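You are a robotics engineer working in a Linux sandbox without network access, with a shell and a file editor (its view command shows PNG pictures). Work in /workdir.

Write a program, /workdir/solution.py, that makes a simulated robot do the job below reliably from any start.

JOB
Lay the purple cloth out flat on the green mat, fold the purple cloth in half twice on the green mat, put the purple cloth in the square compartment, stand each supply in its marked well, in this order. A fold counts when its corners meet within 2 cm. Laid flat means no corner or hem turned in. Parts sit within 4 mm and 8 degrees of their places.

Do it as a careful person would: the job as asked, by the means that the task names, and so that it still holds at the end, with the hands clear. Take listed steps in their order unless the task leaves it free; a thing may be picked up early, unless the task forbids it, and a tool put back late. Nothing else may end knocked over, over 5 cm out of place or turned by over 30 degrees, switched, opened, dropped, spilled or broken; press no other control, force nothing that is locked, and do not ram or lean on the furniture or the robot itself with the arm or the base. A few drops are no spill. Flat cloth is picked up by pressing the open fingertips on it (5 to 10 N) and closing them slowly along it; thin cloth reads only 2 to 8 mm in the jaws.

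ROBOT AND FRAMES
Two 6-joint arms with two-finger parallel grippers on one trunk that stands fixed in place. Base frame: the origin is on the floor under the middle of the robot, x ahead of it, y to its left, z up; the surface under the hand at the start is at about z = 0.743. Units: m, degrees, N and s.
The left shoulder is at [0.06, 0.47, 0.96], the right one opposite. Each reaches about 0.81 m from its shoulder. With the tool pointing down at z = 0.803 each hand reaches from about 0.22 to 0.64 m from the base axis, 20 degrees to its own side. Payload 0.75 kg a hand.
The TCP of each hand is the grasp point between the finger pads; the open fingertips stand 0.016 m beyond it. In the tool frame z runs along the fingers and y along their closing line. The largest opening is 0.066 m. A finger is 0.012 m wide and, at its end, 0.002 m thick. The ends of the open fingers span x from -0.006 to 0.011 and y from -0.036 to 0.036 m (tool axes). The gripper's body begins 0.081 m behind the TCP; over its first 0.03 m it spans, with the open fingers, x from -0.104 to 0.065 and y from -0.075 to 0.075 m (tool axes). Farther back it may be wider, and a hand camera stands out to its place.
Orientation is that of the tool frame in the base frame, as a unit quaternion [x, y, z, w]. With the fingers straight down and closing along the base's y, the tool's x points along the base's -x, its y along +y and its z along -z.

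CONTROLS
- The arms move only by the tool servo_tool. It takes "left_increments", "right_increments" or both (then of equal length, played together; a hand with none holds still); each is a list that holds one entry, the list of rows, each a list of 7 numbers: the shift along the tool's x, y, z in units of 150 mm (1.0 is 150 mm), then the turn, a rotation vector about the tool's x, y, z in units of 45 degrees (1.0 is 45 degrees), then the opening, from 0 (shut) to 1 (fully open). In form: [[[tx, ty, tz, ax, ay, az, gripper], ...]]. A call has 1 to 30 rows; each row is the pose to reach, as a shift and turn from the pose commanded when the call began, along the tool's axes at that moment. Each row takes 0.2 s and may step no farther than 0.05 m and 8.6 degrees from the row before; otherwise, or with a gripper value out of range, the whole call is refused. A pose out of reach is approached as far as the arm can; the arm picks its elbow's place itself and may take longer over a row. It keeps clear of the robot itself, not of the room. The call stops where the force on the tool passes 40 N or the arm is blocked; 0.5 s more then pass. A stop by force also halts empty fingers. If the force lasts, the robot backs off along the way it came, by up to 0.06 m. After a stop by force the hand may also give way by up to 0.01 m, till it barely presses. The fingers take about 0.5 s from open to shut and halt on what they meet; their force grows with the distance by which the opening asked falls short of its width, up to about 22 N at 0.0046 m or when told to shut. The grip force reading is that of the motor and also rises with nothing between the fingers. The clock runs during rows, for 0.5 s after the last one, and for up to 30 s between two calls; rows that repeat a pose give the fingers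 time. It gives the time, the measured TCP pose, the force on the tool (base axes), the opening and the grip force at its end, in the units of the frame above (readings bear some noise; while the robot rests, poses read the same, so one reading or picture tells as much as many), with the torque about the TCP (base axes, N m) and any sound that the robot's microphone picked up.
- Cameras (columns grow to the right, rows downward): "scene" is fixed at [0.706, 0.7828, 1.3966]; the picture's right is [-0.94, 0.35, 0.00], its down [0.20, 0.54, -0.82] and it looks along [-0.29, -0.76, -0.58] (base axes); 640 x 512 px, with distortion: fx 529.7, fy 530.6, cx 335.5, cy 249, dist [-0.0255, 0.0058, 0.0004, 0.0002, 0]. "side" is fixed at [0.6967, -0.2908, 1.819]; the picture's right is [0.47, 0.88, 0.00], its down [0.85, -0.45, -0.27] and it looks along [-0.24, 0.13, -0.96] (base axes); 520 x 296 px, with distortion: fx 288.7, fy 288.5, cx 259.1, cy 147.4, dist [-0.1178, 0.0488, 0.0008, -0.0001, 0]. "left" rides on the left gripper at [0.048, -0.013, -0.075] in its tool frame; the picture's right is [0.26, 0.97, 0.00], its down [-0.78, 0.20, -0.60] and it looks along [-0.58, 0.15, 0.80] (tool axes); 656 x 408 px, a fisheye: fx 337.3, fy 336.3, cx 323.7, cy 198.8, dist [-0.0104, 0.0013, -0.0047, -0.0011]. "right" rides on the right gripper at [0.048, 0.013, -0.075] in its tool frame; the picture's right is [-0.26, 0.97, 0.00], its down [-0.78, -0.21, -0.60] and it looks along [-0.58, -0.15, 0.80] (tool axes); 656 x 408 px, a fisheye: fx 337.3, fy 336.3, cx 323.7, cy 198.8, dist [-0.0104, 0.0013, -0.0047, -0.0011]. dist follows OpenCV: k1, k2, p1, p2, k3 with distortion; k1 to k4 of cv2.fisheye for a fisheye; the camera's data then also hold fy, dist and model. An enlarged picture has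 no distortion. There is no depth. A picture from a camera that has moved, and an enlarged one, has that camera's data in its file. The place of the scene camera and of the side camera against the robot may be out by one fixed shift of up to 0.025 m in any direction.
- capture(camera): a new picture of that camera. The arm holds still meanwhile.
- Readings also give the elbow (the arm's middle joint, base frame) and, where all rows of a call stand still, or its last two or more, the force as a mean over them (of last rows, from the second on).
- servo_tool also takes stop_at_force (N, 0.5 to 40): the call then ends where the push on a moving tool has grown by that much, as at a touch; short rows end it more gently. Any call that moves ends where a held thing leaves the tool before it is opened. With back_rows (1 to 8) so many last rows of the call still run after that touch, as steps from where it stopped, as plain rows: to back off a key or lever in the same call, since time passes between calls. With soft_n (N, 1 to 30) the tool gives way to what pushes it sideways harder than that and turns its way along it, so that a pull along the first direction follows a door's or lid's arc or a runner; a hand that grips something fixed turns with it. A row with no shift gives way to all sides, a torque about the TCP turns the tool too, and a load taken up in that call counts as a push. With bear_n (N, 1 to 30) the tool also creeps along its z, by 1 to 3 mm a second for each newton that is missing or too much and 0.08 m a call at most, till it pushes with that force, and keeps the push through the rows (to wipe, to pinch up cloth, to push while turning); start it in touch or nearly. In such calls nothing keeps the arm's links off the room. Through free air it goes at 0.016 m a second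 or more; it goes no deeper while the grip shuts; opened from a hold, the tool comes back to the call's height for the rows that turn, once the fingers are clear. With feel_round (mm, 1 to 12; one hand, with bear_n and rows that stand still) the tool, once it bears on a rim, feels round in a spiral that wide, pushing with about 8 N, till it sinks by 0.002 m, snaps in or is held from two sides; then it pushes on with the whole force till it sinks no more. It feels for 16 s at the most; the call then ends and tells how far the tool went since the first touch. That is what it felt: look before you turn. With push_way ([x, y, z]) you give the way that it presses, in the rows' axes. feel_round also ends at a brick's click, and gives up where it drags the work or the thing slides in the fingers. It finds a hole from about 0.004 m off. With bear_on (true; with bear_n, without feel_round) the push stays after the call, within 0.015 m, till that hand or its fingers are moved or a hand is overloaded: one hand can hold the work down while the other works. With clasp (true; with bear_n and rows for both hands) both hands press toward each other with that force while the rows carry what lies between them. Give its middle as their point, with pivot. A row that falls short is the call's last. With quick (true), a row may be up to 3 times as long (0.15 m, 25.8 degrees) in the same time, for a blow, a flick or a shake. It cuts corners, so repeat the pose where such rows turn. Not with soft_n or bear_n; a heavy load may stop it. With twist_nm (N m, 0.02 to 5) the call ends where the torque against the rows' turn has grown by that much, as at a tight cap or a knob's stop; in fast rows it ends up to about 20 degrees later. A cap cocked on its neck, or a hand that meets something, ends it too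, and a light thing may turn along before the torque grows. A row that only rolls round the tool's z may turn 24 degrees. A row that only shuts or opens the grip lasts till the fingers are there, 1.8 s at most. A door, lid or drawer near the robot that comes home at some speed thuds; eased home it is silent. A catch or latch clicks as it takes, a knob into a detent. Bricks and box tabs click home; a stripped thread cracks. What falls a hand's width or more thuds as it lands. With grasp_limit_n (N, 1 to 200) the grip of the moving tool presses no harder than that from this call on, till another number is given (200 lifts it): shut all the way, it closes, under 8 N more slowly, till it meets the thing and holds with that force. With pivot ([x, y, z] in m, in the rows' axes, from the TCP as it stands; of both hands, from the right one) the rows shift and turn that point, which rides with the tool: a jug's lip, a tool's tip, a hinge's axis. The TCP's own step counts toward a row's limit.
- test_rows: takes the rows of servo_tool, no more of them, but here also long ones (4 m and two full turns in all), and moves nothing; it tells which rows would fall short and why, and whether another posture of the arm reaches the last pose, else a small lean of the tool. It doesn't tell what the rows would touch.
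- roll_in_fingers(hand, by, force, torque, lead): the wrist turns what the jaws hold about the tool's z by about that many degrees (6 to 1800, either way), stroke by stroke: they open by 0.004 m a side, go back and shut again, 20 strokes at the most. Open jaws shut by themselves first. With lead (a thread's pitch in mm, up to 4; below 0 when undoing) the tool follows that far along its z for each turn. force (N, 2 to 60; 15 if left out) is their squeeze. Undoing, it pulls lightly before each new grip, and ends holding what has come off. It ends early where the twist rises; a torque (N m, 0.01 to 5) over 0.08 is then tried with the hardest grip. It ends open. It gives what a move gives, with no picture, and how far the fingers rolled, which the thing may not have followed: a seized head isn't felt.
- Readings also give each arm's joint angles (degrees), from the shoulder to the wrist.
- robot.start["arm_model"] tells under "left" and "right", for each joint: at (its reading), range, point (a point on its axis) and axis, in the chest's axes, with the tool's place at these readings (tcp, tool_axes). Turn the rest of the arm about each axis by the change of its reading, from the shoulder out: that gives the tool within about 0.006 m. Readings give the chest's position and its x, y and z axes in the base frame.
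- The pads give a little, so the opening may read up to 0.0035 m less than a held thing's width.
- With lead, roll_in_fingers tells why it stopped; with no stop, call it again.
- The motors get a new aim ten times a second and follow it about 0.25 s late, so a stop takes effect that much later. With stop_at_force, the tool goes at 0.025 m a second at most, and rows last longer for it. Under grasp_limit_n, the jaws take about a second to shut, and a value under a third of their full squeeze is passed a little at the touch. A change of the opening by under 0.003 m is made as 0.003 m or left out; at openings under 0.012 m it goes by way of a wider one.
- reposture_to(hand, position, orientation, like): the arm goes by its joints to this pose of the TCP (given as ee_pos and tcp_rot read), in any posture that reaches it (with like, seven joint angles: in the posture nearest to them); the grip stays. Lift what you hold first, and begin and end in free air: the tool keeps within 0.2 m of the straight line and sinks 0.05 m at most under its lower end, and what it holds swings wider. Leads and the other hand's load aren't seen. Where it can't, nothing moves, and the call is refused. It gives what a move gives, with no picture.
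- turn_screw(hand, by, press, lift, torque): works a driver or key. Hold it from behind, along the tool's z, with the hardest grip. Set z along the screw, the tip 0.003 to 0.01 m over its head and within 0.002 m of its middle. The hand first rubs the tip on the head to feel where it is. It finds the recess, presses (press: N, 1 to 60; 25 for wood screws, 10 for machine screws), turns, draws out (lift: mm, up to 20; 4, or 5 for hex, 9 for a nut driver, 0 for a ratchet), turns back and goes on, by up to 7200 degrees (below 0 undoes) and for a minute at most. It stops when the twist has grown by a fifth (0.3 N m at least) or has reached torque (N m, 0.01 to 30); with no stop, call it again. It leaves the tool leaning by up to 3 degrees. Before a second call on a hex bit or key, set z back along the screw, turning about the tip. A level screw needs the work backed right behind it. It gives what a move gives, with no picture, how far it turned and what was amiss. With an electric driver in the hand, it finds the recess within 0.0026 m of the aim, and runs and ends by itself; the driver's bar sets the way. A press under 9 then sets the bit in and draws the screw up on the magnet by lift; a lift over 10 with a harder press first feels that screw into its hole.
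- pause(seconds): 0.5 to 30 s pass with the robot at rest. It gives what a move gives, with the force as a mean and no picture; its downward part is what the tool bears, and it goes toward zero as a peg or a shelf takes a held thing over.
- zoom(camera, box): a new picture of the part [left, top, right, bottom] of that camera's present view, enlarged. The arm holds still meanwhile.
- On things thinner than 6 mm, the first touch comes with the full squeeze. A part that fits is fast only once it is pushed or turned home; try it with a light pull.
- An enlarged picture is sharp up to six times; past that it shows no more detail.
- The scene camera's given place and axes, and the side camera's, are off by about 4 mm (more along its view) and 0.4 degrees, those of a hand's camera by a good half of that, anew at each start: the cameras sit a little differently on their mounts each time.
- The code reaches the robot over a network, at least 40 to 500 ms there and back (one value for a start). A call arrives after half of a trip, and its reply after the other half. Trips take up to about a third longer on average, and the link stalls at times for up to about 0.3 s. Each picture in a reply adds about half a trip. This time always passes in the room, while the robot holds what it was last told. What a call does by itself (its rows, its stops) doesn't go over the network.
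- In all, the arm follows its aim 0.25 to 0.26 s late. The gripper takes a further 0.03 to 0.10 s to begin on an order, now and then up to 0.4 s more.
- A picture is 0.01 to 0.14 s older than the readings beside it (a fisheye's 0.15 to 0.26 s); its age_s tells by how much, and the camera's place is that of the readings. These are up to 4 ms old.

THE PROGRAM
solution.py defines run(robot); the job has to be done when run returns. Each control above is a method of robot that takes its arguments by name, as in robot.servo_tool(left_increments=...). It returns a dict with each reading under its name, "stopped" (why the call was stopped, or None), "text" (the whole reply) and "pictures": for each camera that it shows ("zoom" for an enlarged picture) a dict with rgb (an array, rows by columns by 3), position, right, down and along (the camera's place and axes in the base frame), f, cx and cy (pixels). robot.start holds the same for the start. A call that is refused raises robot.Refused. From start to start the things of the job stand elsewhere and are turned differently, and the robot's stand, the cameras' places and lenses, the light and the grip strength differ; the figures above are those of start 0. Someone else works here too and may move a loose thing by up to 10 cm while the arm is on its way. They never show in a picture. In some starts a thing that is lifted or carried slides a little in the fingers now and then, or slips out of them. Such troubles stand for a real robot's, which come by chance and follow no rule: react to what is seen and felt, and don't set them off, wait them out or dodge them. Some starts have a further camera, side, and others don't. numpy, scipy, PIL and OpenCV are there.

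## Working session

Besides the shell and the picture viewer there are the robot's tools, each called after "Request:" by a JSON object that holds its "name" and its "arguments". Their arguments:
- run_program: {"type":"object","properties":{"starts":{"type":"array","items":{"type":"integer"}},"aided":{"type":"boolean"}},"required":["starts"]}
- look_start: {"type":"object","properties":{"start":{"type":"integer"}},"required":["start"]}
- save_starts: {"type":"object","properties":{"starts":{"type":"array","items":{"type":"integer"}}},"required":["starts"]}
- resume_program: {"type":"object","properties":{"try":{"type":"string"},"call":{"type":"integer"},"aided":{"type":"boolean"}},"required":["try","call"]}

Start 0 reads:
time: 0.0
left_ee_pos: [0.3949, 0.2566, 0.9943]
left_tcp_rot: [0.0, 1.0, 0.004, -0.004]
left_force: [0.1, 0.5, -1.2]
left_ft_torque: [0.0, 0.02, 0.03]
left_opening: 0.066
left_grip_force: 0.1
left_joint angles: [32.5, 8.7, 0.0, 91.6, -0.1, 80.4, 32.4]
left_elbow: [0.148, 0.4142, 1.248]
right_ee_pos: [0.3488, -0.0602, 0.9861]
right_tcp_rot: [0.0, 1.0, -0.006, -0.003]
right_force: [0.3, 0.2, 0.0]
right_ft_torque: [0.05, -0.02, 0.02]
right_opening: 0.066
right_grip_force: 0.2
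right_joint angles: [54.8, 30.7, 0.0, 59.6, 0.0, 90.6, 54.8]
right_elbow: [0.1781, -0.303, 1.1882]
chest position: [-0.0, -0.0002, 0.9601]
chest axes: [[1.0, -0.0002, 0.0], [0.0002, 1.0, 0.0], [0.0, 0.0, 1.0]]
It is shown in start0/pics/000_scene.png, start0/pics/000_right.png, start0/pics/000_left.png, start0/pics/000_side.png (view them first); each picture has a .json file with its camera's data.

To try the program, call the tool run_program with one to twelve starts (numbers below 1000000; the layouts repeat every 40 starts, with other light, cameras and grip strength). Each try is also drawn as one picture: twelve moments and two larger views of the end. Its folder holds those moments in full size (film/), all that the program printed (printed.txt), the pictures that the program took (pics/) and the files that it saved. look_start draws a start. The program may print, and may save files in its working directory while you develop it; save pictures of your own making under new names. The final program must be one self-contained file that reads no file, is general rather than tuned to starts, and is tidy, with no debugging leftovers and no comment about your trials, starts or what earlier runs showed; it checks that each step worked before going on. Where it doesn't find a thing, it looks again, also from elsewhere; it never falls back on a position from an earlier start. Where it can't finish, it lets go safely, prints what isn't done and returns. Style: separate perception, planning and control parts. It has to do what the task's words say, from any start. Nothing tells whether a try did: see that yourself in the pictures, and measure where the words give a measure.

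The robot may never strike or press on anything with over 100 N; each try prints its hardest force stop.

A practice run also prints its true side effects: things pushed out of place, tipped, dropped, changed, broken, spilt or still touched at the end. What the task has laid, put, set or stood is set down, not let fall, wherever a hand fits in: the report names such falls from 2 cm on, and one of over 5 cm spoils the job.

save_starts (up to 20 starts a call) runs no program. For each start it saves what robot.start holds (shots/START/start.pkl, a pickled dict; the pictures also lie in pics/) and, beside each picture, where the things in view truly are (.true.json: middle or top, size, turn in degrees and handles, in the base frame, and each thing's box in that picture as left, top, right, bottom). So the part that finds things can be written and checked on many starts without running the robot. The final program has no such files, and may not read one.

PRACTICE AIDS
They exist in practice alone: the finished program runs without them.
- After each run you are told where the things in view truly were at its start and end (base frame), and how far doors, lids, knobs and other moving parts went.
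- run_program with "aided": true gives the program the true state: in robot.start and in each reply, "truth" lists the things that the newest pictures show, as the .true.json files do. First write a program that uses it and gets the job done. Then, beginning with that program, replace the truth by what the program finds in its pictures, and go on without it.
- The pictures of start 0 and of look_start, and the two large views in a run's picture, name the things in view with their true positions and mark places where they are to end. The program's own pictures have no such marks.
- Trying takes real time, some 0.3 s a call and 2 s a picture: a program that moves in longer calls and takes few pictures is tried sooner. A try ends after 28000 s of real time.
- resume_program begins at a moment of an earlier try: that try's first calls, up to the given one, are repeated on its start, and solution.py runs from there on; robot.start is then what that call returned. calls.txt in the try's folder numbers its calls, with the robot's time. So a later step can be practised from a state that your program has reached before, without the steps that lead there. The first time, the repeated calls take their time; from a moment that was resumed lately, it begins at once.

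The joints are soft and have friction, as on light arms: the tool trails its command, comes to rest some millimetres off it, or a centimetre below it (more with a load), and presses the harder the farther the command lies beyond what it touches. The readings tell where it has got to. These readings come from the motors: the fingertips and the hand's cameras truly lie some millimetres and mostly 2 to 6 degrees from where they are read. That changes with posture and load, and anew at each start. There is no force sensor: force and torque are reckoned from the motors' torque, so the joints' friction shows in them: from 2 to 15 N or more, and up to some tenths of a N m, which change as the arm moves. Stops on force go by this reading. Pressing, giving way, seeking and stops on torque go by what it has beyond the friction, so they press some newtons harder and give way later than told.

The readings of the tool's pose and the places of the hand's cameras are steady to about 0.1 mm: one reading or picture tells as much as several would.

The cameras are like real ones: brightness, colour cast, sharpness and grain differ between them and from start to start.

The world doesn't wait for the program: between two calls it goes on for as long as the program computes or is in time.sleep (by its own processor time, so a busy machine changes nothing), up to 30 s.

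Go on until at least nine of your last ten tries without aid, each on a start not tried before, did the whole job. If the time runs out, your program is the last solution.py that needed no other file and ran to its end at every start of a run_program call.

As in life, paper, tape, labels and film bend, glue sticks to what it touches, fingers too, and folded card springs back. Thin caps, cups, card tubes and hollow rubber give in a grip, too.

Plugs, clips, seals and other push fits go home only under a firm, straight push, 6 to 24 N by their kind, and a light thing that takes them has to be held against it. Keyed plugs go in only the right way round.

```bash
cd /workdir; ls -laR . | head -50; cat start0/pics/*.json; nproc; free -g; python3 -V
```

```text
.:
total 16
drwxr-xr-x  4 agent agent 4096 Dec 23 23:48 .
drwxr-xr-x 22 root  root  4096 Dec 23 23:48 ..
drwxr-xr-x  2 agent agent 4096 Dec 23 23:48 pics
drwxr-xr-x  3 agent agent 4096 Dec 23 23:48 start0

./pics:
total 8
drwxr-xr-x 2 agent agent 4096 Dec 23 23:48 .
drwxr-xr-x 4 agent agent 4096 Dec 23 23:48 ..

./start0:
total 12
drwxr-xr-x 3 agent agent 4096 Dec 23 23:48 .
drwxr-xr-x 4 agent agent 4096 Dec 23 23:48 ..
drwxr-xr-x 2 agent agent 4096 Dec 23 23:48 pics

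./start0/pics:
total 1440
drwxr-xr-x 2 agent agent   4096 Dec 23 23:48 .
drwxr-xr-x 3 agent agent   4096 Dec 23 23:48 ..
-rw-r--r-- 1 agent agent    274 Jan  1  1970 000_left.json
-rw-r--r-- 1 agent agent 357543 Jan  1  1970 000_left.png
-rw-r--r-- 1 agent agent    278 Jan  1  1970 000_right.json
-rw-r--r-- 1 agent agent 423673 Jan  1  1970 000_right.png
-rw-r--r-- 1 agent agent    274 Jan  1  1970 000_scene.json
-rw-r--r-- 1 agent agent 437254 Jan  1  1970 000_scene.png
-rw-r--r-- 1 agent agent    275 Jan  1  1970 000_side.json
-rw-r--r-- 1 agent agent 223963 Jan  1  1970 000_side.png
{"position": [0.3486, 0.2439, 1.0697], "right": [-0.2553, 0.9668, 0.0101], "down": [0.7817, 0.2003, 0.5906], "along": [0.569, 0.1587, -0.807], "f": 337.3, "cx": 323.7, "cy": 198.8, "fy": 336.3, "dist": [-0.0104, 0.0013, -0.0047, -0.0011], "model": "fisheye", "age_s": 0.211}{"position": [0.3022, -0.0464, 1.061], "right": [0.2556, 0.9667, -0.0133], "down": [0.7811, -0.1983, 0.5922], "along": [0.5697, -0.1617, -0.8058], "f": 337.3, "cx": 323.7, "cy": 198.8, "fy": 336.3, "dist": [-0.0104, 0.0013, -0.0047, -0.0011], "model": "fisheye", "age_s": 0.229}{"position": [0.706, 0.7828, 1.3966], "right": [-0.9363, 0.3513, 0.0], "down": [0.2034, 0.5421, -0.8153], "along": [-0.2864, -0.7634, -0.579], "f": 529.7, "cx": 335.5, "cy": 249.0, "fy": 530.6, "dist": [-0.0255, 0.0058, 0.0004, 0.0002, 0], "model": "radial", "age_s": 0.048}{"position": [0.6967, -0.2908, 1.819], "right": [0.4693, 0.883, 0.0], "down": [0.8493, -0.4514, -0.2738], "along": [-0.2418, 0.1285, -0.9618], "f": 288.7, "cx": 259.1, "cy": 147.4, "fy": 288.5, "dist": [-0.1178, 0.0488, 0.0008, -0.0001, 0], "model": "radial", "age_s": 0.027}2
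               total        used        free      shared  buff/cache   available
Mem:               3           0           3           0           0           3
Swap:              0           0           0
Python 3.13.15
```

View /workdir/start0/pics/000_scene.png

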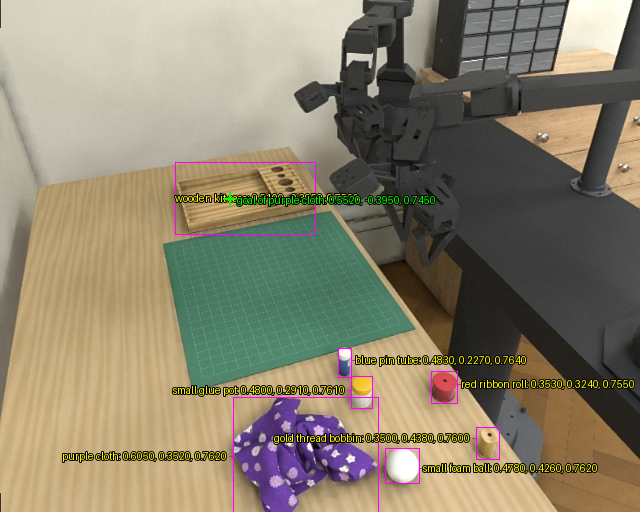

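View /workdir/start0/pics/000_right.png

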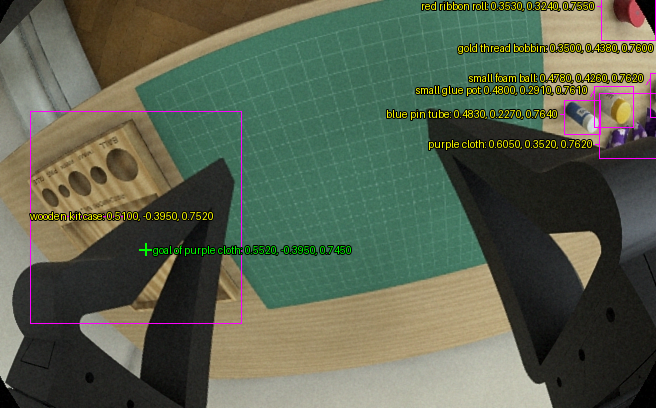

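View /workdir/start0/pics/000_left.png

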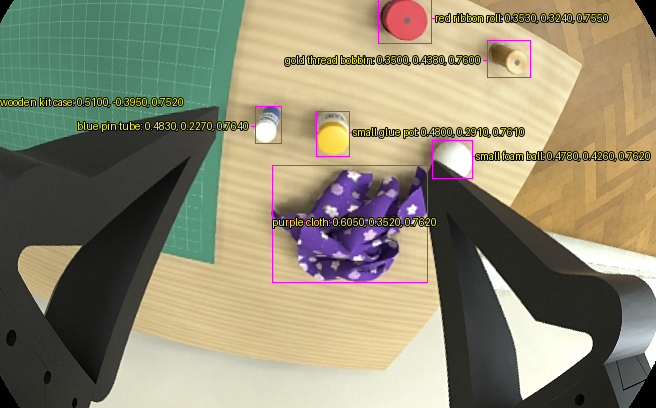

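View /workdir/start0/pics/000_side.png

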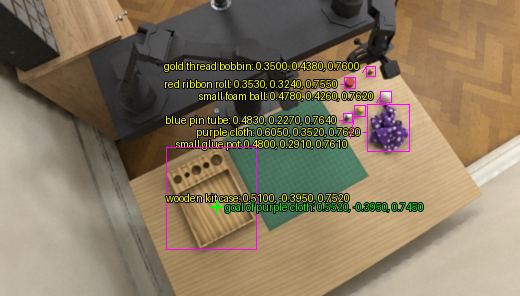

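Request:
{"name": "save_starts", "arguments": {"starts": [0,1,2,3,4,5,6,7,8,9,10,11,12,13,14,15,16,17,18,19]}}

```text
shots/0: start.pkl, pics/000_scene.true.json, pics/000_right.true.json, pics/000_left.true.json, pics/000_side.true.json
shots/1: start.pkl, pics/000_scene.true.json, pics/000_right.true.json, pics/000_left.true.json, pics/000_side.true.json
shots/2: start.pkl, pics/000_scene.true.json, pics/000_right.true.json, pics/000_left.true.json, pics/000_side.true.json
shots/3: start.pkl, pics/000_scene.true.json, pics/000_right.true.json, pics/000_left.true.json, pics/000_side.true.json
shots/4: start.pkl, pics/000_scene.true.json, pics/000_right.true.json, pics/000_left.true.json, pics/000_side.true.json
shots/5: start.pkl, pics/000_scene.true.json, pics/000_right.true.json, pics/000_left.true.json, pics/000_side.true.json
shots/6: start.pkl, pics/000_scene.true.json, pics/000_right.true.json, pics/000_left.true.json, pics/000_side.true.json
shots/7: start.pkl, pics/000_scene.true.json, pics/000_right.true.json, pics/000_left.true.json, pics/000_side.true.json
shots/8: start.pkl, pics/000_scene.true.json, pics/000_right.true.json, pics/000_left.true.json, pics/000_side.true.json
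shots/9: start.pkl, pics/000_scene.true.json, pics/000_right.true.json, pics/000_left.true.json, pics/000_side.true.json
shots/10: start.pkl, pics/000_scene.true.json, pics/000_right.true.json, pics/000_left.true.json, pics/000_side.true.json
shots/11: start.pkl, pics/000_scene.true.json, pics/000_right.true.json, pics/000_left.true.json, pics/000_side.true.json
shots/12: start.pkl, pics/000_scene.true.json, pics/000_right.true.json, pics/000_left.true.json, pics/000_side.true.json
shots/13: start.pkl, pics/000_scene.true.json, pics/000_right.true.json, pics/000_left.true.json, pics/000_side.true.json
shots/14: start.pkl, pics/000_scene.true.json, pics/000_right.true.json, pics/000_left.true.json, pics/000_side.true.json
shots/15: start.pkl, pics/000_scene.true.json, pics/000_right.true.json, pics/000_left.true.json, pics/000_side.true.json
shots/16: start.pkl, pics/000_scene.true.json, pics/000_right.true.json, pics/000_left.true.json, pics/000_side.true.json
shots/17: start.pkl, pics/000_scene.true.json, pics/000_right.true.json, pics/000_left.true.json, pics/000_side.true.json
shots/18: start.pkl, pics/000_scene.true.json, pics/000_right.true.json, pics/000_left.true.json, pics/000_side.true.json
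shots/19: start.pkl, pics/000_scene.true.json, pics/000_right.true.json, pics/000_left.true.json, pics/000_side.true.json
```

```bash
cd /workdir; ls -R shots | head -40; cat shots/0/pics/*scene*.true.json; pip list 2>/dev/null
```

```text
shots:
0
1
10
11
12
13
14
15
16
17
18
19
2
3
4
5
6
7
8
9

shots/0:
pics
start.pkl

shots/0/pics:
000_left.json
000_left.png
000_left.true.json
000_right.json
000_right.png
000_right.true.json
000_scene.json
000_scene.png
000_scene.true.json
000_side.json
000_side.png
000_side.true.json

{"time_s": 0.0, "things": [{"name": "purple cloth", "centre": [0.605, 0.352, 0.762], "corners": [[0.677, 0.299, 0.758], [0.646, 0.43, 0.741], [0.505, 0.408, 0.75], [0.605, 0.249, 0.741]], "top_z": 0.803, "own_corners": [[0.504, 0.399, 0.741], [0.586, 0.323, 0.741], [0.605, 0.249, 0.741], [0.646, 0.43, 0.741]], "lies_open": 0.18, "box": [233, 397, 378, 520]}, {"name": "green mat", "top": [0.525, -0.04, 0.743], "size": [0.43, 0.39], "yaw": -90.0}, {"name": "square compartment", "top": [0.552, -0.395, 0.745], "size": [0.208, 0.208], "yaw": -90.0}, {"name": "small foam ball", "centre": [0.478, 0.426, 0.762], "size": [0.044, 0.044, 0.043], "yaw": 7.0, "tilt": 0, "foot_top_z": [0.74, 0.783], "box": [385, 448, 419, 483]}, {"name": "small glue pot", "centre": [0.48, 0.291, 0.761], "size": [0.032, 0.032, 0.042], "yaw": -96.0, "tilt": 0, "foot_top_z": [0.74, 0.782], "box": [351, 376, 372, 408]}, {"name": "blue pin tube", "centre": [0.483, 0.227, 0.764], "size": [0.02, 0.02, 0.048], "yaw": -100.0, "tilt": 0, "foot_top_z": [0.74, 0.788], "box": [338, 348, 351, 377]}, {"name": "red ribbon roll", "centre": [0.353, 0.324, 0.755], "size": [0.038, 0.038, 0.03], "yaw": 89.0, "tilt": 0, "foot_top_z": [0.74, 0.77], "box": [431, 371, 457, 403]}, {"name": "gold thread bobbin",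 "centre": [0.35, 0.438, 0.76], "size": [0.025, 0.025, 0.04], "yaw": -61.0, "tilt": 0, "foot_top_z": [0.74, 0.78], "box": [476, 427, 499, 459]}, {"name": "wooden kit case", "centre": [0.51, -0.395, 0.752], "size": [0.222, 0.306, 0.024], "yaw": -90.0, "tilt": 0, "foot_top_z": [0.74, 0.764], "box": [175, 162, 315, 234]}]}
```

```bash
cd /workdir; cat > t0.py <<'E'
import pickle, json, numpy as np, cv2
s=pickle.load(open('shots/0/start.pkl','rb'))
for k,v in s.items():
    if k=='pictures':
        for c,p in v.items(): print(c,{a:(b if a!='rgb' else b.shape) for a,b in p.items()})
    else: print(k,repr(v))
for i in range(20):
    th={}
    for c in ['scene','left','right','side']:
        for t in json.load(open(f'shots/{i}/pics/000_{c}.true.json'))['things']: th[t['name']]=t
    s=pickle.load(open(f'shots/{i}/start.pkl','rb'))
    print('---',i,s['left_ee_pos'],s['right_ee_pos'],s['chest position'],s['pictures']['scene']['position'],s['pictures']['scene']['f'],s['pictures']['side']['position'])
    for n,t in th.items():
        print('  ',n,t.get('centre',t.get('top')),t.get('size'),t.get('yaw'),t.get('lies_open',''),t.get('top_z',''))
for c in ['scene','side']:
    ims=[cv2.resize(cv2.imread(f'shots/{i}/pics/000_{c}.png'),(480,384) if c=='scene' else (480,274)) for i in range(20)]
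    cv2.imwrite(f'pics/all_{c}.png',np.vstack([np.hstack(ims[r*4:r*4+4]) for r in range(5)]))
import scipy; print(scipy.__version__,cv2.__version__,np.__version__)
E
python3 t0.py; python3 -c "import mujoco"; python3 -c "import torch"; python3 -c "import numba"; which gcc cc g++; python3 -c "import matplotlib"
```

```text
stopped None
text 'time: 0.0\nleft_ee_pos: [0.3949, 0.2566, 0.9943]\nleft_tcp_rot: [0.0, 1.0, 0.004, -0.004]\nleft_force: [0.1, 0.5, -1.2]\nleft_ft_torque: [0.0, 0.02, 0.03]\nleft_opening: 0.066\nleft_grip_force: 0.1\nleft_joint angles: [32.5, 8.7, 0.0, 91.6, -0.1, 80.4, 32.4]\nleft_elbow: [0.148, 0.4142, 1.248]\nright_ee_pos: [0.3488, -0.0602, 0.9861]\nright_tcp_rot: [0.0, 1.0, -0.006, -0.003]\nright_force: [0.3, 0.2, 0.0]\nright_ft_torque: [0.05, -0.02, 0.02]\nright_opening: 0.066\nright_grip_force: 0.2\nright_joint angles: [54.8, 30.7, 0.0, 59.6, 0.0, 90.6, 54.8]\nright_elbow: [0.1781, -0.303, 1.1882]\nchest position: [-0.0, -0.0002, 0.9601]\nchest axes: [[1.0, -0.0002, 0.0], [0.0002, 1.0, 0.0], [0.0, 0.0, 1.0]]'
time 0.0
left_ee_pos [0.3949, 0.2566, 0.9943]
left_tcp_rot [0.0, 1.0, 0.004, -0.004]
left_force [0.1, 0.5, -1.2]
left_ft_torque [0.0, 0.02, 0.03]
left_opening 0.066
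left_grip_force 0.1
left_joint angles [32.5, 8.7, 0.0, 91.6, -0.1, 80.4, 32.4]
left_elbow [0.148, 0.4142, 1.248]
right_ee_pos [0.3488, -0.0602, 0.9861]
right_tcp_rot [0.0, 1.0, -0.006, -0.003]
right_force [0.3, 0.2, 0.0]
right_ft_torque [0.05, -0.02, 0.02]
right_opening 0.066
right_grip_force 0.2
right_joint angles [54.8, 30.7, 0.0, 59.6, 0.0, 90.6, 54.8]
right_elbow [0.1781, -0.303, 1.1882]
chest position [-0.0, -0.0002, 0.9601]
chest axes [[1.0, -0.0002, 0.0], [0.0002, 1.0, 0.0], [0.0, 0.0, 1.0]]
scene {'position': array([0.706 , 0.7828, 1.3966]), 'right': array([-0.9363,  0.3513,  0.    ]), 'down': array([ 0.2034,  0.5421, -0.8153]), 'along': array([-0.2864, -0.7634, -0.579 ]), 'f': 529.7, 'cx': 335.5, 'cy': 249.0, 'fy': 530.6, 'dist': array([-0.0255,  0.0058,  0.0004,  0.0002,  0.    ]), 'model': 'radial', 'age_s': 0.048, 'rgb': (512, 640, 3)}
right {'position': array([ 0.3022, -0.0464,  1.061 ]), 'right': array([ 0.2556,  0.9667, -0.0133]), 'down': array([ 0.7811, -0.1983,  0.5922]), 'along': array([ 0.5697, -0.1617, -0.8058]), 'f': 337.3, 'cx': 323.7, 'cy': 198.8, 'fy': 336.3, 'dist': array([-0.0104,  0.0013, -0.0047, -0.0011]), 'model': 'fisheye', 'age_s': 0.229, 'rgb': (408, 656, 3)}
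left {'position': array([0.3486, 0.2439, 1.0697]), 'right': array([-0.2553,  0.9668,  0.0101]), 'down': array([0.7817, 0.2003, 0.5906]), 'along': array([ 0.569 ,  0.1587, -0.807 ]), 'f': 337.3, 'cx': 323.7, 'cy': 198.8, 'fy': 336.3, 'dist': array([-0.0104,  0.0013, -0.0047, -0.0011]), 'model': 'fisheye', 'age_s': 0.211, 'rgb': (408, 656, 3)}
side {'position': array([ 0.6967, -0.2908,  1.819 ]), 'right': array([0.4693, 0.883 , 0.    ]), 'down': array([ 0.8493, -0.4514, -0.2738]), 'along': array([-0.2418,  0.1285, -0.9618]), 'f': 288.7, 'cx': 259.1, 'cy': 147.4, 'fy': 288.5, 'dist': array([-1.178e-01,  4.880e-02,  8.000e-04, -1.000e-04,  0.000e+00]), 'model': 'radial', 'age_s': 0.027, 'rgb': (296, 520, 3)}
arm_model {'left': {'at': [32.51, 8.7, 0.0, 91.58, -0.07, 80.4, 32.44], 'range': [[-175.0, 175.0], [-104.0, 70.0], [0.0, 0.0], [2.0, 178.0], [-175.0, 175.0], [-105.0, 126.0], [-175.0, 175.0]], 'point': [[0.06, 0.47, -0.0481], [0.06, 0.47, 0.0], [0.06, 0.47, 0.0], [0.1479, 0.414, 0.2875], [0.3139, 0.3082, 0.2518], [0.3968, 0.2553, 0.234], [0.3958, 0.2561, 0.1293]], 'axis': [[0.0, 0.0, -1.0], [0.5374, 0.8433, 0.0], [0.0, 0.0, 0.0], [0.5374, 0.8433, 0.0], [-0.8298, 0.5288, 0.1785], [0.5376, 0.8432, 0.0012], [0.0095, -0.0074, 0.9999]], 'slides': [False, False, False, False, False, False, False], 'tcp': [0.395, 0.2568, 0.0343], 'tool_axes': [[-1.0, 0.0006, 0.0087], [0.0006, 1.0, 0.0074], [-0.0087, 0.0074, -0.9999]]}, 'right': {'at': [54.84, 30.71, 0.0, 59.57, 0.0, 90.55, 54.76], 'range': [[-175.0, 175.0], [-104.0, 70.0], [0.0, 0.0], [2.0, 178.0], [-175.0, 175.0], [-105.0, 126.0], [-175.0, 175.0]], 'point': [[0.06, -0.47, -0.048], [0.06, -0.47, 0.0], [0.06, -0.47, 0.0], [0.1777, -0.3029, 0.2275], [0.2929, -0.1394, 0.2265], [0.3505, -0.0576, 0.226], [0.3496, -0.0589, 0.1213]],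 'axis': [[0.0, 0.0, 1.0], [-0.8175, 0.5759, 0.0], [0.0, 0.0, 0.0], [-0.8175, 0.5759, 0.0], [0.5759, 0.8175, -0.0049], [-0.8175, 0.5759, 0.0], [-0.0084, -0.0119, -0.9999]], 'slides': [False, False, False, False, False, False, False], 'tcp': [0.3489, -0.06, 0.0263], 'tool_axes': [[-1.0, -0.0005, 0.0077], [-0.0006, 0.9999, -0.0119], [-0.0076, -0.0119, -0.9999]]}}
--- 0 [0.3949, 0.2566, 0.9943] [0.3488, -0.0602, 0.9861] [-0.0, -0.0002, 0.9601] [0.706  0.7828 1.3966] 529.7 [ 0.6967 -0.2908  1.819 ]
   purple cloth [0.605, 0.352, 0.762] None None 0.18 0.803
   green mat [0.525, -0.04, 0.743] [0.43, 0.39] -90.0  
   square compartment [0.552, -0.395, 0.745] [0.208, 0.208] -90.0  
   small foam ball [0.478, 0.426, 0.762] [0.044, 0.044, 0.043] 7.0  
   small glue pot [0.48, 0.291, 0.761] [0.032, 0.032, 0.042] -96.0  
   blue pin tube [0.483, 0.227, 0.764] [0.02, 0.02, 0.048] -100.0  
   red ribbon roll [0.353, 0.324, 0.755] [0.038, 0.038, 0.03] 89.0  
   gold thread bobbin [0.35, 0.438, 0.76] [0.025, 0.025, 0.04] -61.0  
   wooden kit case [0.51, -0.395, 0.752] [0.222, 0.306, 0.024] -90.0  
--- 1 [0.4284, 0.3831, 1.0003] [0.2897, -0.0184, 1.0642] [-0.0001, -0.0002, 0.9602] [ 0.7056 -0.7898  1.3993] 479.4 [ 0.644  -0.2026  1.8212]
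   purple cloth [0.511, 0.307, 0.759] None None 0.22 0.794
   green mat [0.425, -0.04, 0.743] [0.43, 0.39] -90.0  
   square compartment [0.452, -0.395, 0.745] [0.208, 0.208] -90.0  
   small foam ball [0.295, 0.341, 0.762] [0.044, 0.044, 0.043] 97.0  
   small glue pot [0.466, 0.413, 0.761] [0.032, 0.032, 0.042] -123.0  
   blue pin tube [0.356, 0.336, 0.764] [0.02, 0.02, 0.048] 62.0  
   red ribbon roll [0.268, 0.268, 0.755] [0.038, 0.038, 0.03] 174.0  
   gold thread bobbin [0.28, 0.205, 0.76] [0.025, 0.025, 0.04] 173.0  
--- 2 [0.3842, 0.3137, 0.9761] [0.2895, -0.0209, 1.0474] [-0.0, 0.0, 0.9601] [ 0.7684 -0.4927  1.6641] 482.3 [ 0.2007 -0.0988  1.8585]
   purple cloth [0.493, 0.319, 0.762] None None 0.21 0.806
   green mat [0.425, -0.04, 0.743] [0.43, 0.39] -90.0  
   square compartment [0.452, -0.395, 0.745] [0.208, 0.208] -90.0  
   small foam ball [0.318, 0.416, 0.762] [0.044, 0.044, 0.043] -176.0  
   small glue pot [0.283, 0.287, 0.761] [0.032, 0.032, 0.042] -179.0  
   blue pin tube [0.38, 0.317, 0.764] [0.02, 0.02, 0.048] 25.0  
   red ribbon roll [0.393, 0.388, 0.755] [0.038, 0.038, 0.03] -64.0  
   gold thread bobbin [0.263, 0.233, 0.76] [0.025, 0.025, 0.04] 78.0  
--- 3 [0.3516, 0.356, 1.0619] [0.3489, -0.0578, 0.9862] [-0.0, 0.0001, 0.9601] [ 0.8166 -0.5077  1.6299] 493.9 [0.6832 0.1642 1.8143]
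   purple cloth [0.518, 0.305, 0.76] None None 0.21 0.797
   green mat [0.425, -0.04, 0.743] [0.43, 0.39] -90.0  
   square compartment [0.452, -0.395, 0.745] [0.208, 0.208] -90.0  
   small foam ball [0.309, 0.388, 0.762] [0.044, 0.044, 0.043] 131.0  
   small glue pot [0.326, 0.229, 0.761] [0.032, 0.032, 0.042] -176.0  
   blue pin tube [0.395, 0.439, 0.764] [0.02, 0.02, 0.048] -85.0  
   red ribbon roll [0.321, 0.311, 0.755] [0.038, 0.038, 0.03] -90.0  
   gold thread bobbin [0.375, 0.328, 0.76] [0.025, 0.025, 0.04] -111.0  
   wooden kit case [0.41, -0.395, 0.752] [0.222, 0.306, 0.024] -90.0  
--- 4 [0.3378, 0.3197, 1.0035] [0.3531, -0.0239, 0.9934] [0.0001, -0.0, 0.9598] [0.4883 0.5669 1.6697] 458.0 [ 0.555  -0.1826  1.8579]
   purple cloth [0.533, 0.323, 0.762] None None 0.21 0.8
   green mat [0.475, -0.04, 0.743] [0.43, 0.39] -90.0  
   square compartment [0.502, -0.395, 0.745] [0.208, 0.208] -90.0  
   small foam ball [0.43, 0.313, 0.762] [0.044, 0.044, 0.043] -84.0  
   small glue pot [0.328, 0.225, 0.761] [0.032, 0.032, 0.042] -143.0  
   blue pin tube [0.412, 0.246, 0.764] [0.02, 0.02, 0.048] 143.0  
   red ribbon roll [0.308, 0.42, 0.755] [0.038, 0.038, 0.03] -12.0  
   gold thread bobbin [0.37, 0.315, 0.76] [0.025, 0.025, 0.04] 8.0  
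--- 5 [0.3952, 0.3848, 1.0775] [0.2881, -0.037, 1.0649] [0.0001, 0.0001, 0.96] [ 0.6435 -0.6733  1.5647] 473.5 [ 0.225  -0.2674  1.8489]
   purple cloth [0.469, 0.286, 0.763] None None 0.2 0.804
   green mat [0.375, -0.04, 0.743] [0.43, 0.39] -90.0  
   square compartment [0.402, -0.395, 0.745] [0.208, 0.208] -90.0  
   small foam ball [0.405, 0.425, 0.762] [0.044, 0.044, 0.043] 96.0  
   small glue pot [0.32, 0.236, 0.761] [0.032, 0.032, 0.042] -145.0  
   blue pin tube [0.337, 0.332, 0.764] [0.02, 0.02, 0.048] 37.0  
   red ribbon roll [0.239, 0.245, 0.755] [0.038, 0.038, 0.03] -146.0  
   gold thread bobbin [0.234, 0.366, 0.76] [0.025, 0.025, 0.04] 34.0  
--- 6 [0.4132, 0.4015, 1.0624] [0.3484, -0.0635, 1.0261] [0.0, 0.0001, 0.9599] [-0.1597  0.292   1.6909] 605.7 [ 6.6410e-01 -5.0000e-04  1.8539e+00]
   purple cloth [0.525, 0.302, 0.763] None None 0.26 0.813
   green mat [0.425, -0.04, 0.743] [0.43, 0.39] -90.0  
   square compartment [0.452, -0.395, 0.745] [0.208, 0.208] -90.0  
   small foam ball [0.334, 0.355, 0.762] [0.044, 0.044, 0.043] 18.0  
   small glue pot [0.307, 0.288, 0.761] [0.032, 0.032, 0.042] 159.0  
   blue pin tube [0.347, 0.22, 0.764] [0.02, 0.02, 0.048] -168.0  
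   red ribbon roll [0.42, 0.46, 0.755] [0.038, 0.038, 0.03] 156.0  
   gold thread bobbin [0.366, 0.291, 0.76] [0.025, 0.025, 0.04] -18.0  
   wooden kit case [0.41, -0.395, 0.752] [0.222, 0.306, 0.024] -90.0  
--- 7 [0.3909, 0.2887, 1.0073] [0.3514, -0.0443, 1.0226] [0.0001, 0.0001, 0.9601] [0.6205 0.7685 1.421 ] 513.4 [ 0.5838 -0.1587  1.8537]
   purple cloth [0.509, 0.316, 0.761] None None 0.24 0.803
   green mat [0.425, -0.04, 0.743] [0.43, 0.39] -90.0  
   square compartment [0.452, -0.395, 0.745] [0.208, 0.208] -90.0  
   small foam ball [0.267, 0.352, 0.762] [0.044, 0.044, 0.043] 103.0  
   small glue pot [0.358, 0.309, 0.761] [0.032, 0.032, 0.042] -131.0  
   blue pin tube [0.463, 0.388, 0.764] [0.02, 0.02, 0.048] 133.0  
   red ribbon roll [0.384, 0.431, 0.755] [0.038, 0.038, 0.03] -39.0  
   gold thread bobbin [0.351, 0.228, 0.76] [0.025, 0.025, 0.04] -143.0  
--- 8 [0.46, 0.374, 0.9854] [0.2877, -0.0277, 0.9522] [0.0002, 0.0, 0.9599] [ 0.9041 -0.6576  1.4909] 491.0 [ 0.6082 -0.2435  1.8309]
   purple cloth [0.662, 0.312, 0.761] None None 0.2 0.802
   green mat [0.525, -0.04, 0.743] [0.43, 0.39] -90.0  
   square compartment [0.552, -0.395, 0.745] [0.208, 0.208] -90.0  
   small foam ball [0.385, 0.367, 0.762] [0.044, 0.044, 0.043] -76.0  
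   small glue pot [0.381, 0.285, 0.761] [0.032, 0.032, 0.042] -175.0  
   blue pin tube [0.443, 0.372, 0.764] [0.02, 0.02, 0.048] 106.0  
   red ribbon roll [0.349, 0.22, 0.755] [0.038, 0.038, 0.03] -3.0  
   gold thread bobbin [0.491, 0.227, 0.76] [0.025, 0.025, 0.04] 126.0  
--- 9 [0.3703, 0.2671, 1.0664] [0.3539, -0.0058, 0.9901] [-0.0002, 0.0, 0.96] [0.8244 0.4888 1.5574] 518.9 [ 0.4342 -0.1228  1.875 ]
   purple cloth [0.543, 0.315, 0.764] None None 0.2 0.81
   green mat [0.425, -0.04, 0.743] [0.43, 0.39] -90.0  
   square compartment [0.452, -0.395, 0.745] [0.208, 0.208] -90.0  
   small foam ball [0.387, 0.381, 0.762] [0.044, 0.044, 0.043] -85.0  
   small glue pot [0.262, 0.223, 0.761] [0.032, 0.032, 0.042] 122.0  
   blue pin tube [0.279, 0.403, 0.764] [0.02, 0.02, 0.048] -134.0  
   red ribbon roll [0.391, 0.236, 0.755] [0.038, 0.038, 0.03] 4.0  
   gold thread bobbin [0.299, 0.287, 0.76] [0.025, 0.025, 0.04] -27.0  
--- 10 [0.4049, 0.3866, 1.0718] [0.3531, -0.0281, 1.0016] [-0.0, -0.0, 0.96] [0.7691 0.7904 1.94  ] 692.4 [ 0.3371 -0.1546  1.9096]
   purple cloth [0.503, 0.325, 0.763] None None 0.2 0.806
   green mat [0.425, -0.04, 0.743] [0.43, 0.39] -90.0  
   square compartment [0.452, -0.395, 0.745] [0.208, 0.208] -90.0  
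   small foam ball [0.294, 0.489, 0.762] [0.044, 0.044, 0.043] -121.0  
   small glue pot [0.397, 0.433, 0.761] [0.032, 0.032, 0.042] 137.0  
   blue pin tube [0.301, 0.234, 0.764] [0.02, 0.02, 0.048] -55.0  
   red ribbon roll [0.364, 0.298, 0.755] [0.038, 0.038, 0.03] 152.0  
   gold thread bobbin [0.402, 0.219, 0.76] [0.025, 0.025, 0.04] 17.0  
   wooden kit case [0.41, -0.395, 0.752] [0.222, 0.306, 0.024] -90.0  
--- 11 [0.3652, 0.3254, 1.0121] [0.2873, -0.0401, 1.0411] [-0.0001, 0.0, 0.96] [ 0.8072 -0.5535  1.6303] 474.9 [ 0.089  -0.1891  1.8242]
   purple cloth [0.594, 0.295, 0.759] None None 0.22 0.795
   green mat [0.475, -0.04, 0.743] [0.43, 0.39] -90.0  
   square compartment [0.502, -0.395, 0.745] [0.208, 0.208] -90.0  
   small foam ball [0.413, 0.321, 0.762] [0.044, 0.044, 0.043] -142.0  
   small glue pot [0.337, 0.242, 0.761] [0.032, 0.032, 0.042] -37.0  
   blue pin tube [0.387, 0.401, 0.764] [0.02, 0.02, 0.048] -7.0  
   red ribbon roll [0.402, 0.243, 0.755] [0.038, 0.038, 0.03] 101.0  
   gold thread bobbin [0.311, 0.451, 0.76] [0.025, 0.025, 0.04] -41.0  
--- 12 [0.3776, 0.3361, 1.0235] [0.2891, -0.02, 1.0461] [-0.0, -0.0001, 0.96] [ 0.8363 -0.4158  1.6829] 487.7 [ 0.2633 -0.0659  1.9013]
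   purple cloth [0.514, 0.326, 0.765] None None 0.21 0.819
   green mat [0.425, -0.04, 0.743] [0.43, 0.39] -90.0  
   square compartment [0.452, -0.395, 0.745] [0.208, 0.208] -90.0  
   small foam ball [0.309, 0.241, 0.762] [0.044, 0.044, 0.043] -130.0  
   small glue pot [0.33, 0.482, 0.761] [0.032, 0.032, 0.042] -60.0  
   blue pin tube [0.34, 0.319, 0.764] [0.02, 0.02, 0.048] 73.0  
   red ribbon roll [0.296, 0.399, 0.755] [0.038, 0.038, 0.03] -73.0  
   gold thread bobbin [0.468, 0.398, 0.76] [0.025, 0.025, 0.04] 10.0  
--- 13 [0.4092, 0.2708, 0.993] [0.3469, -0.0701, 0.9858] [-0.0001, 0.0, 0.9599] [ 0.7997 -0.6327  1.594 ] 481.1 [0.7086 0.0184 1.862 ]
   purple cloth [0.631, 0.321, 0.764] None None 0.21 0.819
   green mat [0.525, -0.04, 0.743] [0.43, 0.39] -90.0  
   square compartment [0.552, -0.395, 0.745] [0.208, 0.208] -90.0  
   small foam ball [0.424, 0.265, 0.762] [0.044, 0.044, 0.043] -153.0  
   small glue pot [0.358, 0.413, 0.761] [0.032, 0.032, 0.042] -144.0  
   blue pin tube [0.356, 0.215, 0.764] [0.02, 0.02, 0.048] -71.0  
   red ribbon roll [0.538, 0.43, 0.755] [0.038, 0.038, 0.03] 133.0  
   gold thread bobbin [0.459, 0.326, 0.76] [0.025, 0.025, 0.04] -76.0  
   wooden kit case [0.51, -0.395, 0.752] [0.222, 0.306, 0.024] -90.0  
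--- 14 [0.3365, 0.2498, 1.0625] [0.2884, -0.0294, 1.0533] [-0.0, 0.0002, 0.9601] [ 0.7518 -0.5778  1.6065] 499.4 [0.6683 0.0489 1.8228]
   purple cloth [0.535, 0.339, 0.762] None None 0.23 0.807
   green mat [0.425, -0.04, 0.743] [0.43, 0.39] -90.0  
   square compartment [0.452, -0.395, 0.745] [0.208, 0.208] -90.0  
   small foam ball [0.349, 0.399, 0.762] [0.044, 0.044, 0.043] -124.0  
   small glue pot [0.301, 0.244, 0.761] [0.032, 0.032, 0.042] -148.0  
   blue pin tube [0.358, 0.304, 0.764] [0.02, 0.02, 0.048] -113.0  
   red ribbon roll [0.257, 0.307, 0.755] [0.038, 0.038, 0.03] -28.0  
   gold thread bobbin [0.402, 0.229, 0.76] [0.025, 0.025, 0.04] 111.0  
--- 15 [0.4079, 0.3448, 1.0142] [0.2846, -0.0559, 0.9533] [0.0001, 0.0001, 0.9601] [0.8654 0.5379 1.5742] 494.1 [ 0.5564 -0.1862  1.8616]
   purple cloth [0.577, 0.342, 0.762] None None 0.26 0.808
   green mat [0.475, -0.04, 0.743] [0.43, 0.39] -90.0  
   square compartment [0.502, -0.395, 0.745] [0.208, 0.208] -90.0  
   small foam ball [0.419, 0.29, 0.762] [0.044, 0.044, 0.043] -122.0  
   small glue pot [0.307, 0.323, 0.761] [0.032, 0.032, 0.042] -1.0  
   blue pin tube [0.525, 0.445, 0.764] [0.02, 0.02, 0.048] 122.0  
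   red ribbon roll [0.329, 0.381, 0.755] [0.038, 0.038, 0.03] 162.0  
   gold thread bobbin [0.338, 0.247, 0.76] [0.025, 0.025, 0.04] 177.0  
   wooden kit case [0.46, -0.395, 0.752] [0.222, 0.306, 0.024] -90.0  
--- 16 [0.3896, 0.3732, 1.0092] [0.2893, -0.0212, 1.0372] [0.0, 0.0001, 0.96] [ 0.7253 -0.789   1.392 ] 485.9 [0.6551 0.2592 1.8238]
   purple cloth [0.54, 0.307, 0.763] None None 0.18 0.805
   green mat [0.425, -0.04, 0.743] [0.43, 0.39] -90.0  
   square compartment [0.452, -0.395, 0.745] [0.208, 0.208] -90.0  
   small foam ball [0.347, 0.234, 0.762] [0.044, 0.044, 0.043] -95.0  
   small glue pot [0.385, 0.477, 0.761] [0.032, 0.032, 0.042] -5.0  
   blue pin tube [0.361, 0.298, 0.764] [0.02, 0.02, 0.048] 30.0  
   red ribbon roll [0.281, 0.26, 0.755] [0.038, 0.038, 0.03] -92.0  
   gold thread bobbin [0.356, 0.351, 0.76] [0.025, 0.025, 0.04] -62.0  
--- 17 [0.3372, 0.2481, 1.036] [0.2842, -0.0601, 1.0668] [-0.0001, 0.0001, 0.96] [ 0.8152 -0.7309  1.4043] 508.2 [ 0.661  -0.2616  1.8097]
   purple cloth [0.533, 0.312, 0.766] None None 0.18 0.823
   green mat [0.425, -0.04, 0.743] [0.43, 0.39] -90.0  
   square compartment [0.452, -0.395, 0.745] [0.208, 0.208] -90.0  
   small foam ball [0.276, 0.293, 0.762] [0.044, 0.044, 0.043] -73.0  
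   small glue pot [0.319, 0.213, 0.761] [0.032, 0.032, 0.042] 55.0  
   blue pin tube [0.369, 0.327, 0.764] [0.02, 0.02, 0.048] 68.0  
   red ribbon roll [0.387, 0.435, 0.755] [0.038, 0.038, 0.03] 10.0  
   gold thread bobbin [0.379, 0.236, 0.76] [0.025, 0.025, 0.04] 75.0  
--- 18 [0.3327, 0.3463, 0.982] [0.3497, -0.0558, 0.9958] [0.0001, 0.0001, 0.9601] [ 0.7973 -0.7408  1.3956] 497.8 [ 0.4535 -0.2929  2.221 ]
   purple cloth [0.526, 0.314, 0.766] None None 0.18 0.827
   green mat [0.425, -0.04, 0.743] [0.43, 0.39] -90.0  
   square compartment [0.452, -0.395, 0.745] [0.208, 0.208] -90.0  
   small foam ball [0.385, 0.413, 0.762] [0.044, 0.044, 0.043] 6.0  
   small glue pot [0.294, 0.254, 0.761] [0.032, 0.032, 0.042] 85.0  
   blue pin tube [0.252, 0.442, 0.764] [0.02, 0.02, 0.048] 50.0  
   red ribbon roll [0.381, 0.323, 0.755] [0.038, 0.038, 0.03] -87.0  
   gold thread bobbin [0.408, 0.225, 0.76] [0.025, 0.025, 0.04] -169.0  
   wooden kit case [0.41, -0.395, 0.752] [0.222, 0.306, 0.024] -90.0  
--- 19 [0.3575, 0.2638, 1.0441] [0.286, -0.0447, 1.0476] [0.0001, 0.0001, 0.9599] [0.4361 0.8395 1.3863] 506.7 [ 0.6164 -0.058   1.8606]
   purple cloth [0.547, 0.303, 0.761] None None 0.21 0.807
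   green mat [0.425, -0.04, 0.743] [0.43, 0.39] -90.0  
   square compartment [0.452, -0.395, 0.745] [0.208, 0.208] -90.0  
   small foam ball [0.409, 0.439, 0.762] [0.044, 0.044, 0.043] -154.0  
   small glue pot [0.288, 0.367, 0.761] [0.032, 0.032, 0.042] 132.0  
   blue pin tube [0.323, 0.223, 0.764] [0.02, 0.02, 0.048] -137.0  
   red ribbon roll [0.298, 0.289, 0.755] [0.038, 0.038, 0.03] -151.0  
   gold thread bobbin [0.378, 0.272, 0.76] [0.025, 0.025, 0.04] -136.0  
1.16.1 4.12.0 2.3.5Traceback (most recent call last):
  File "<string>", line 1, in <module>
    import torch
ModuleNotFoundError: No module named 'torch'
Traceback (most recent call last):
  File "<string>", line 1, in <module>
    import numba
ModuleNotFoundError: No module named 'numba'
which: no gcc in (/usr/local/sbin:/usr/local/bin:/usr/sbin:/usr/bin:/sbin:/bin)
which: no cc in (/usr/local/sbin:/usr/local/bin:/usr/sbin:/usr/bin:/sbin:/bin)
which: no g++ in (/usr/local/sbin:/usr/local/bin:/usr/sbin:/usr/bin:/sbin:/bin)
Traceback (most recent call last):
  File "<string>", line 1, in <module>
    import matplotlib
ModuleNotFoundError: No module named 'matplotlib'
```

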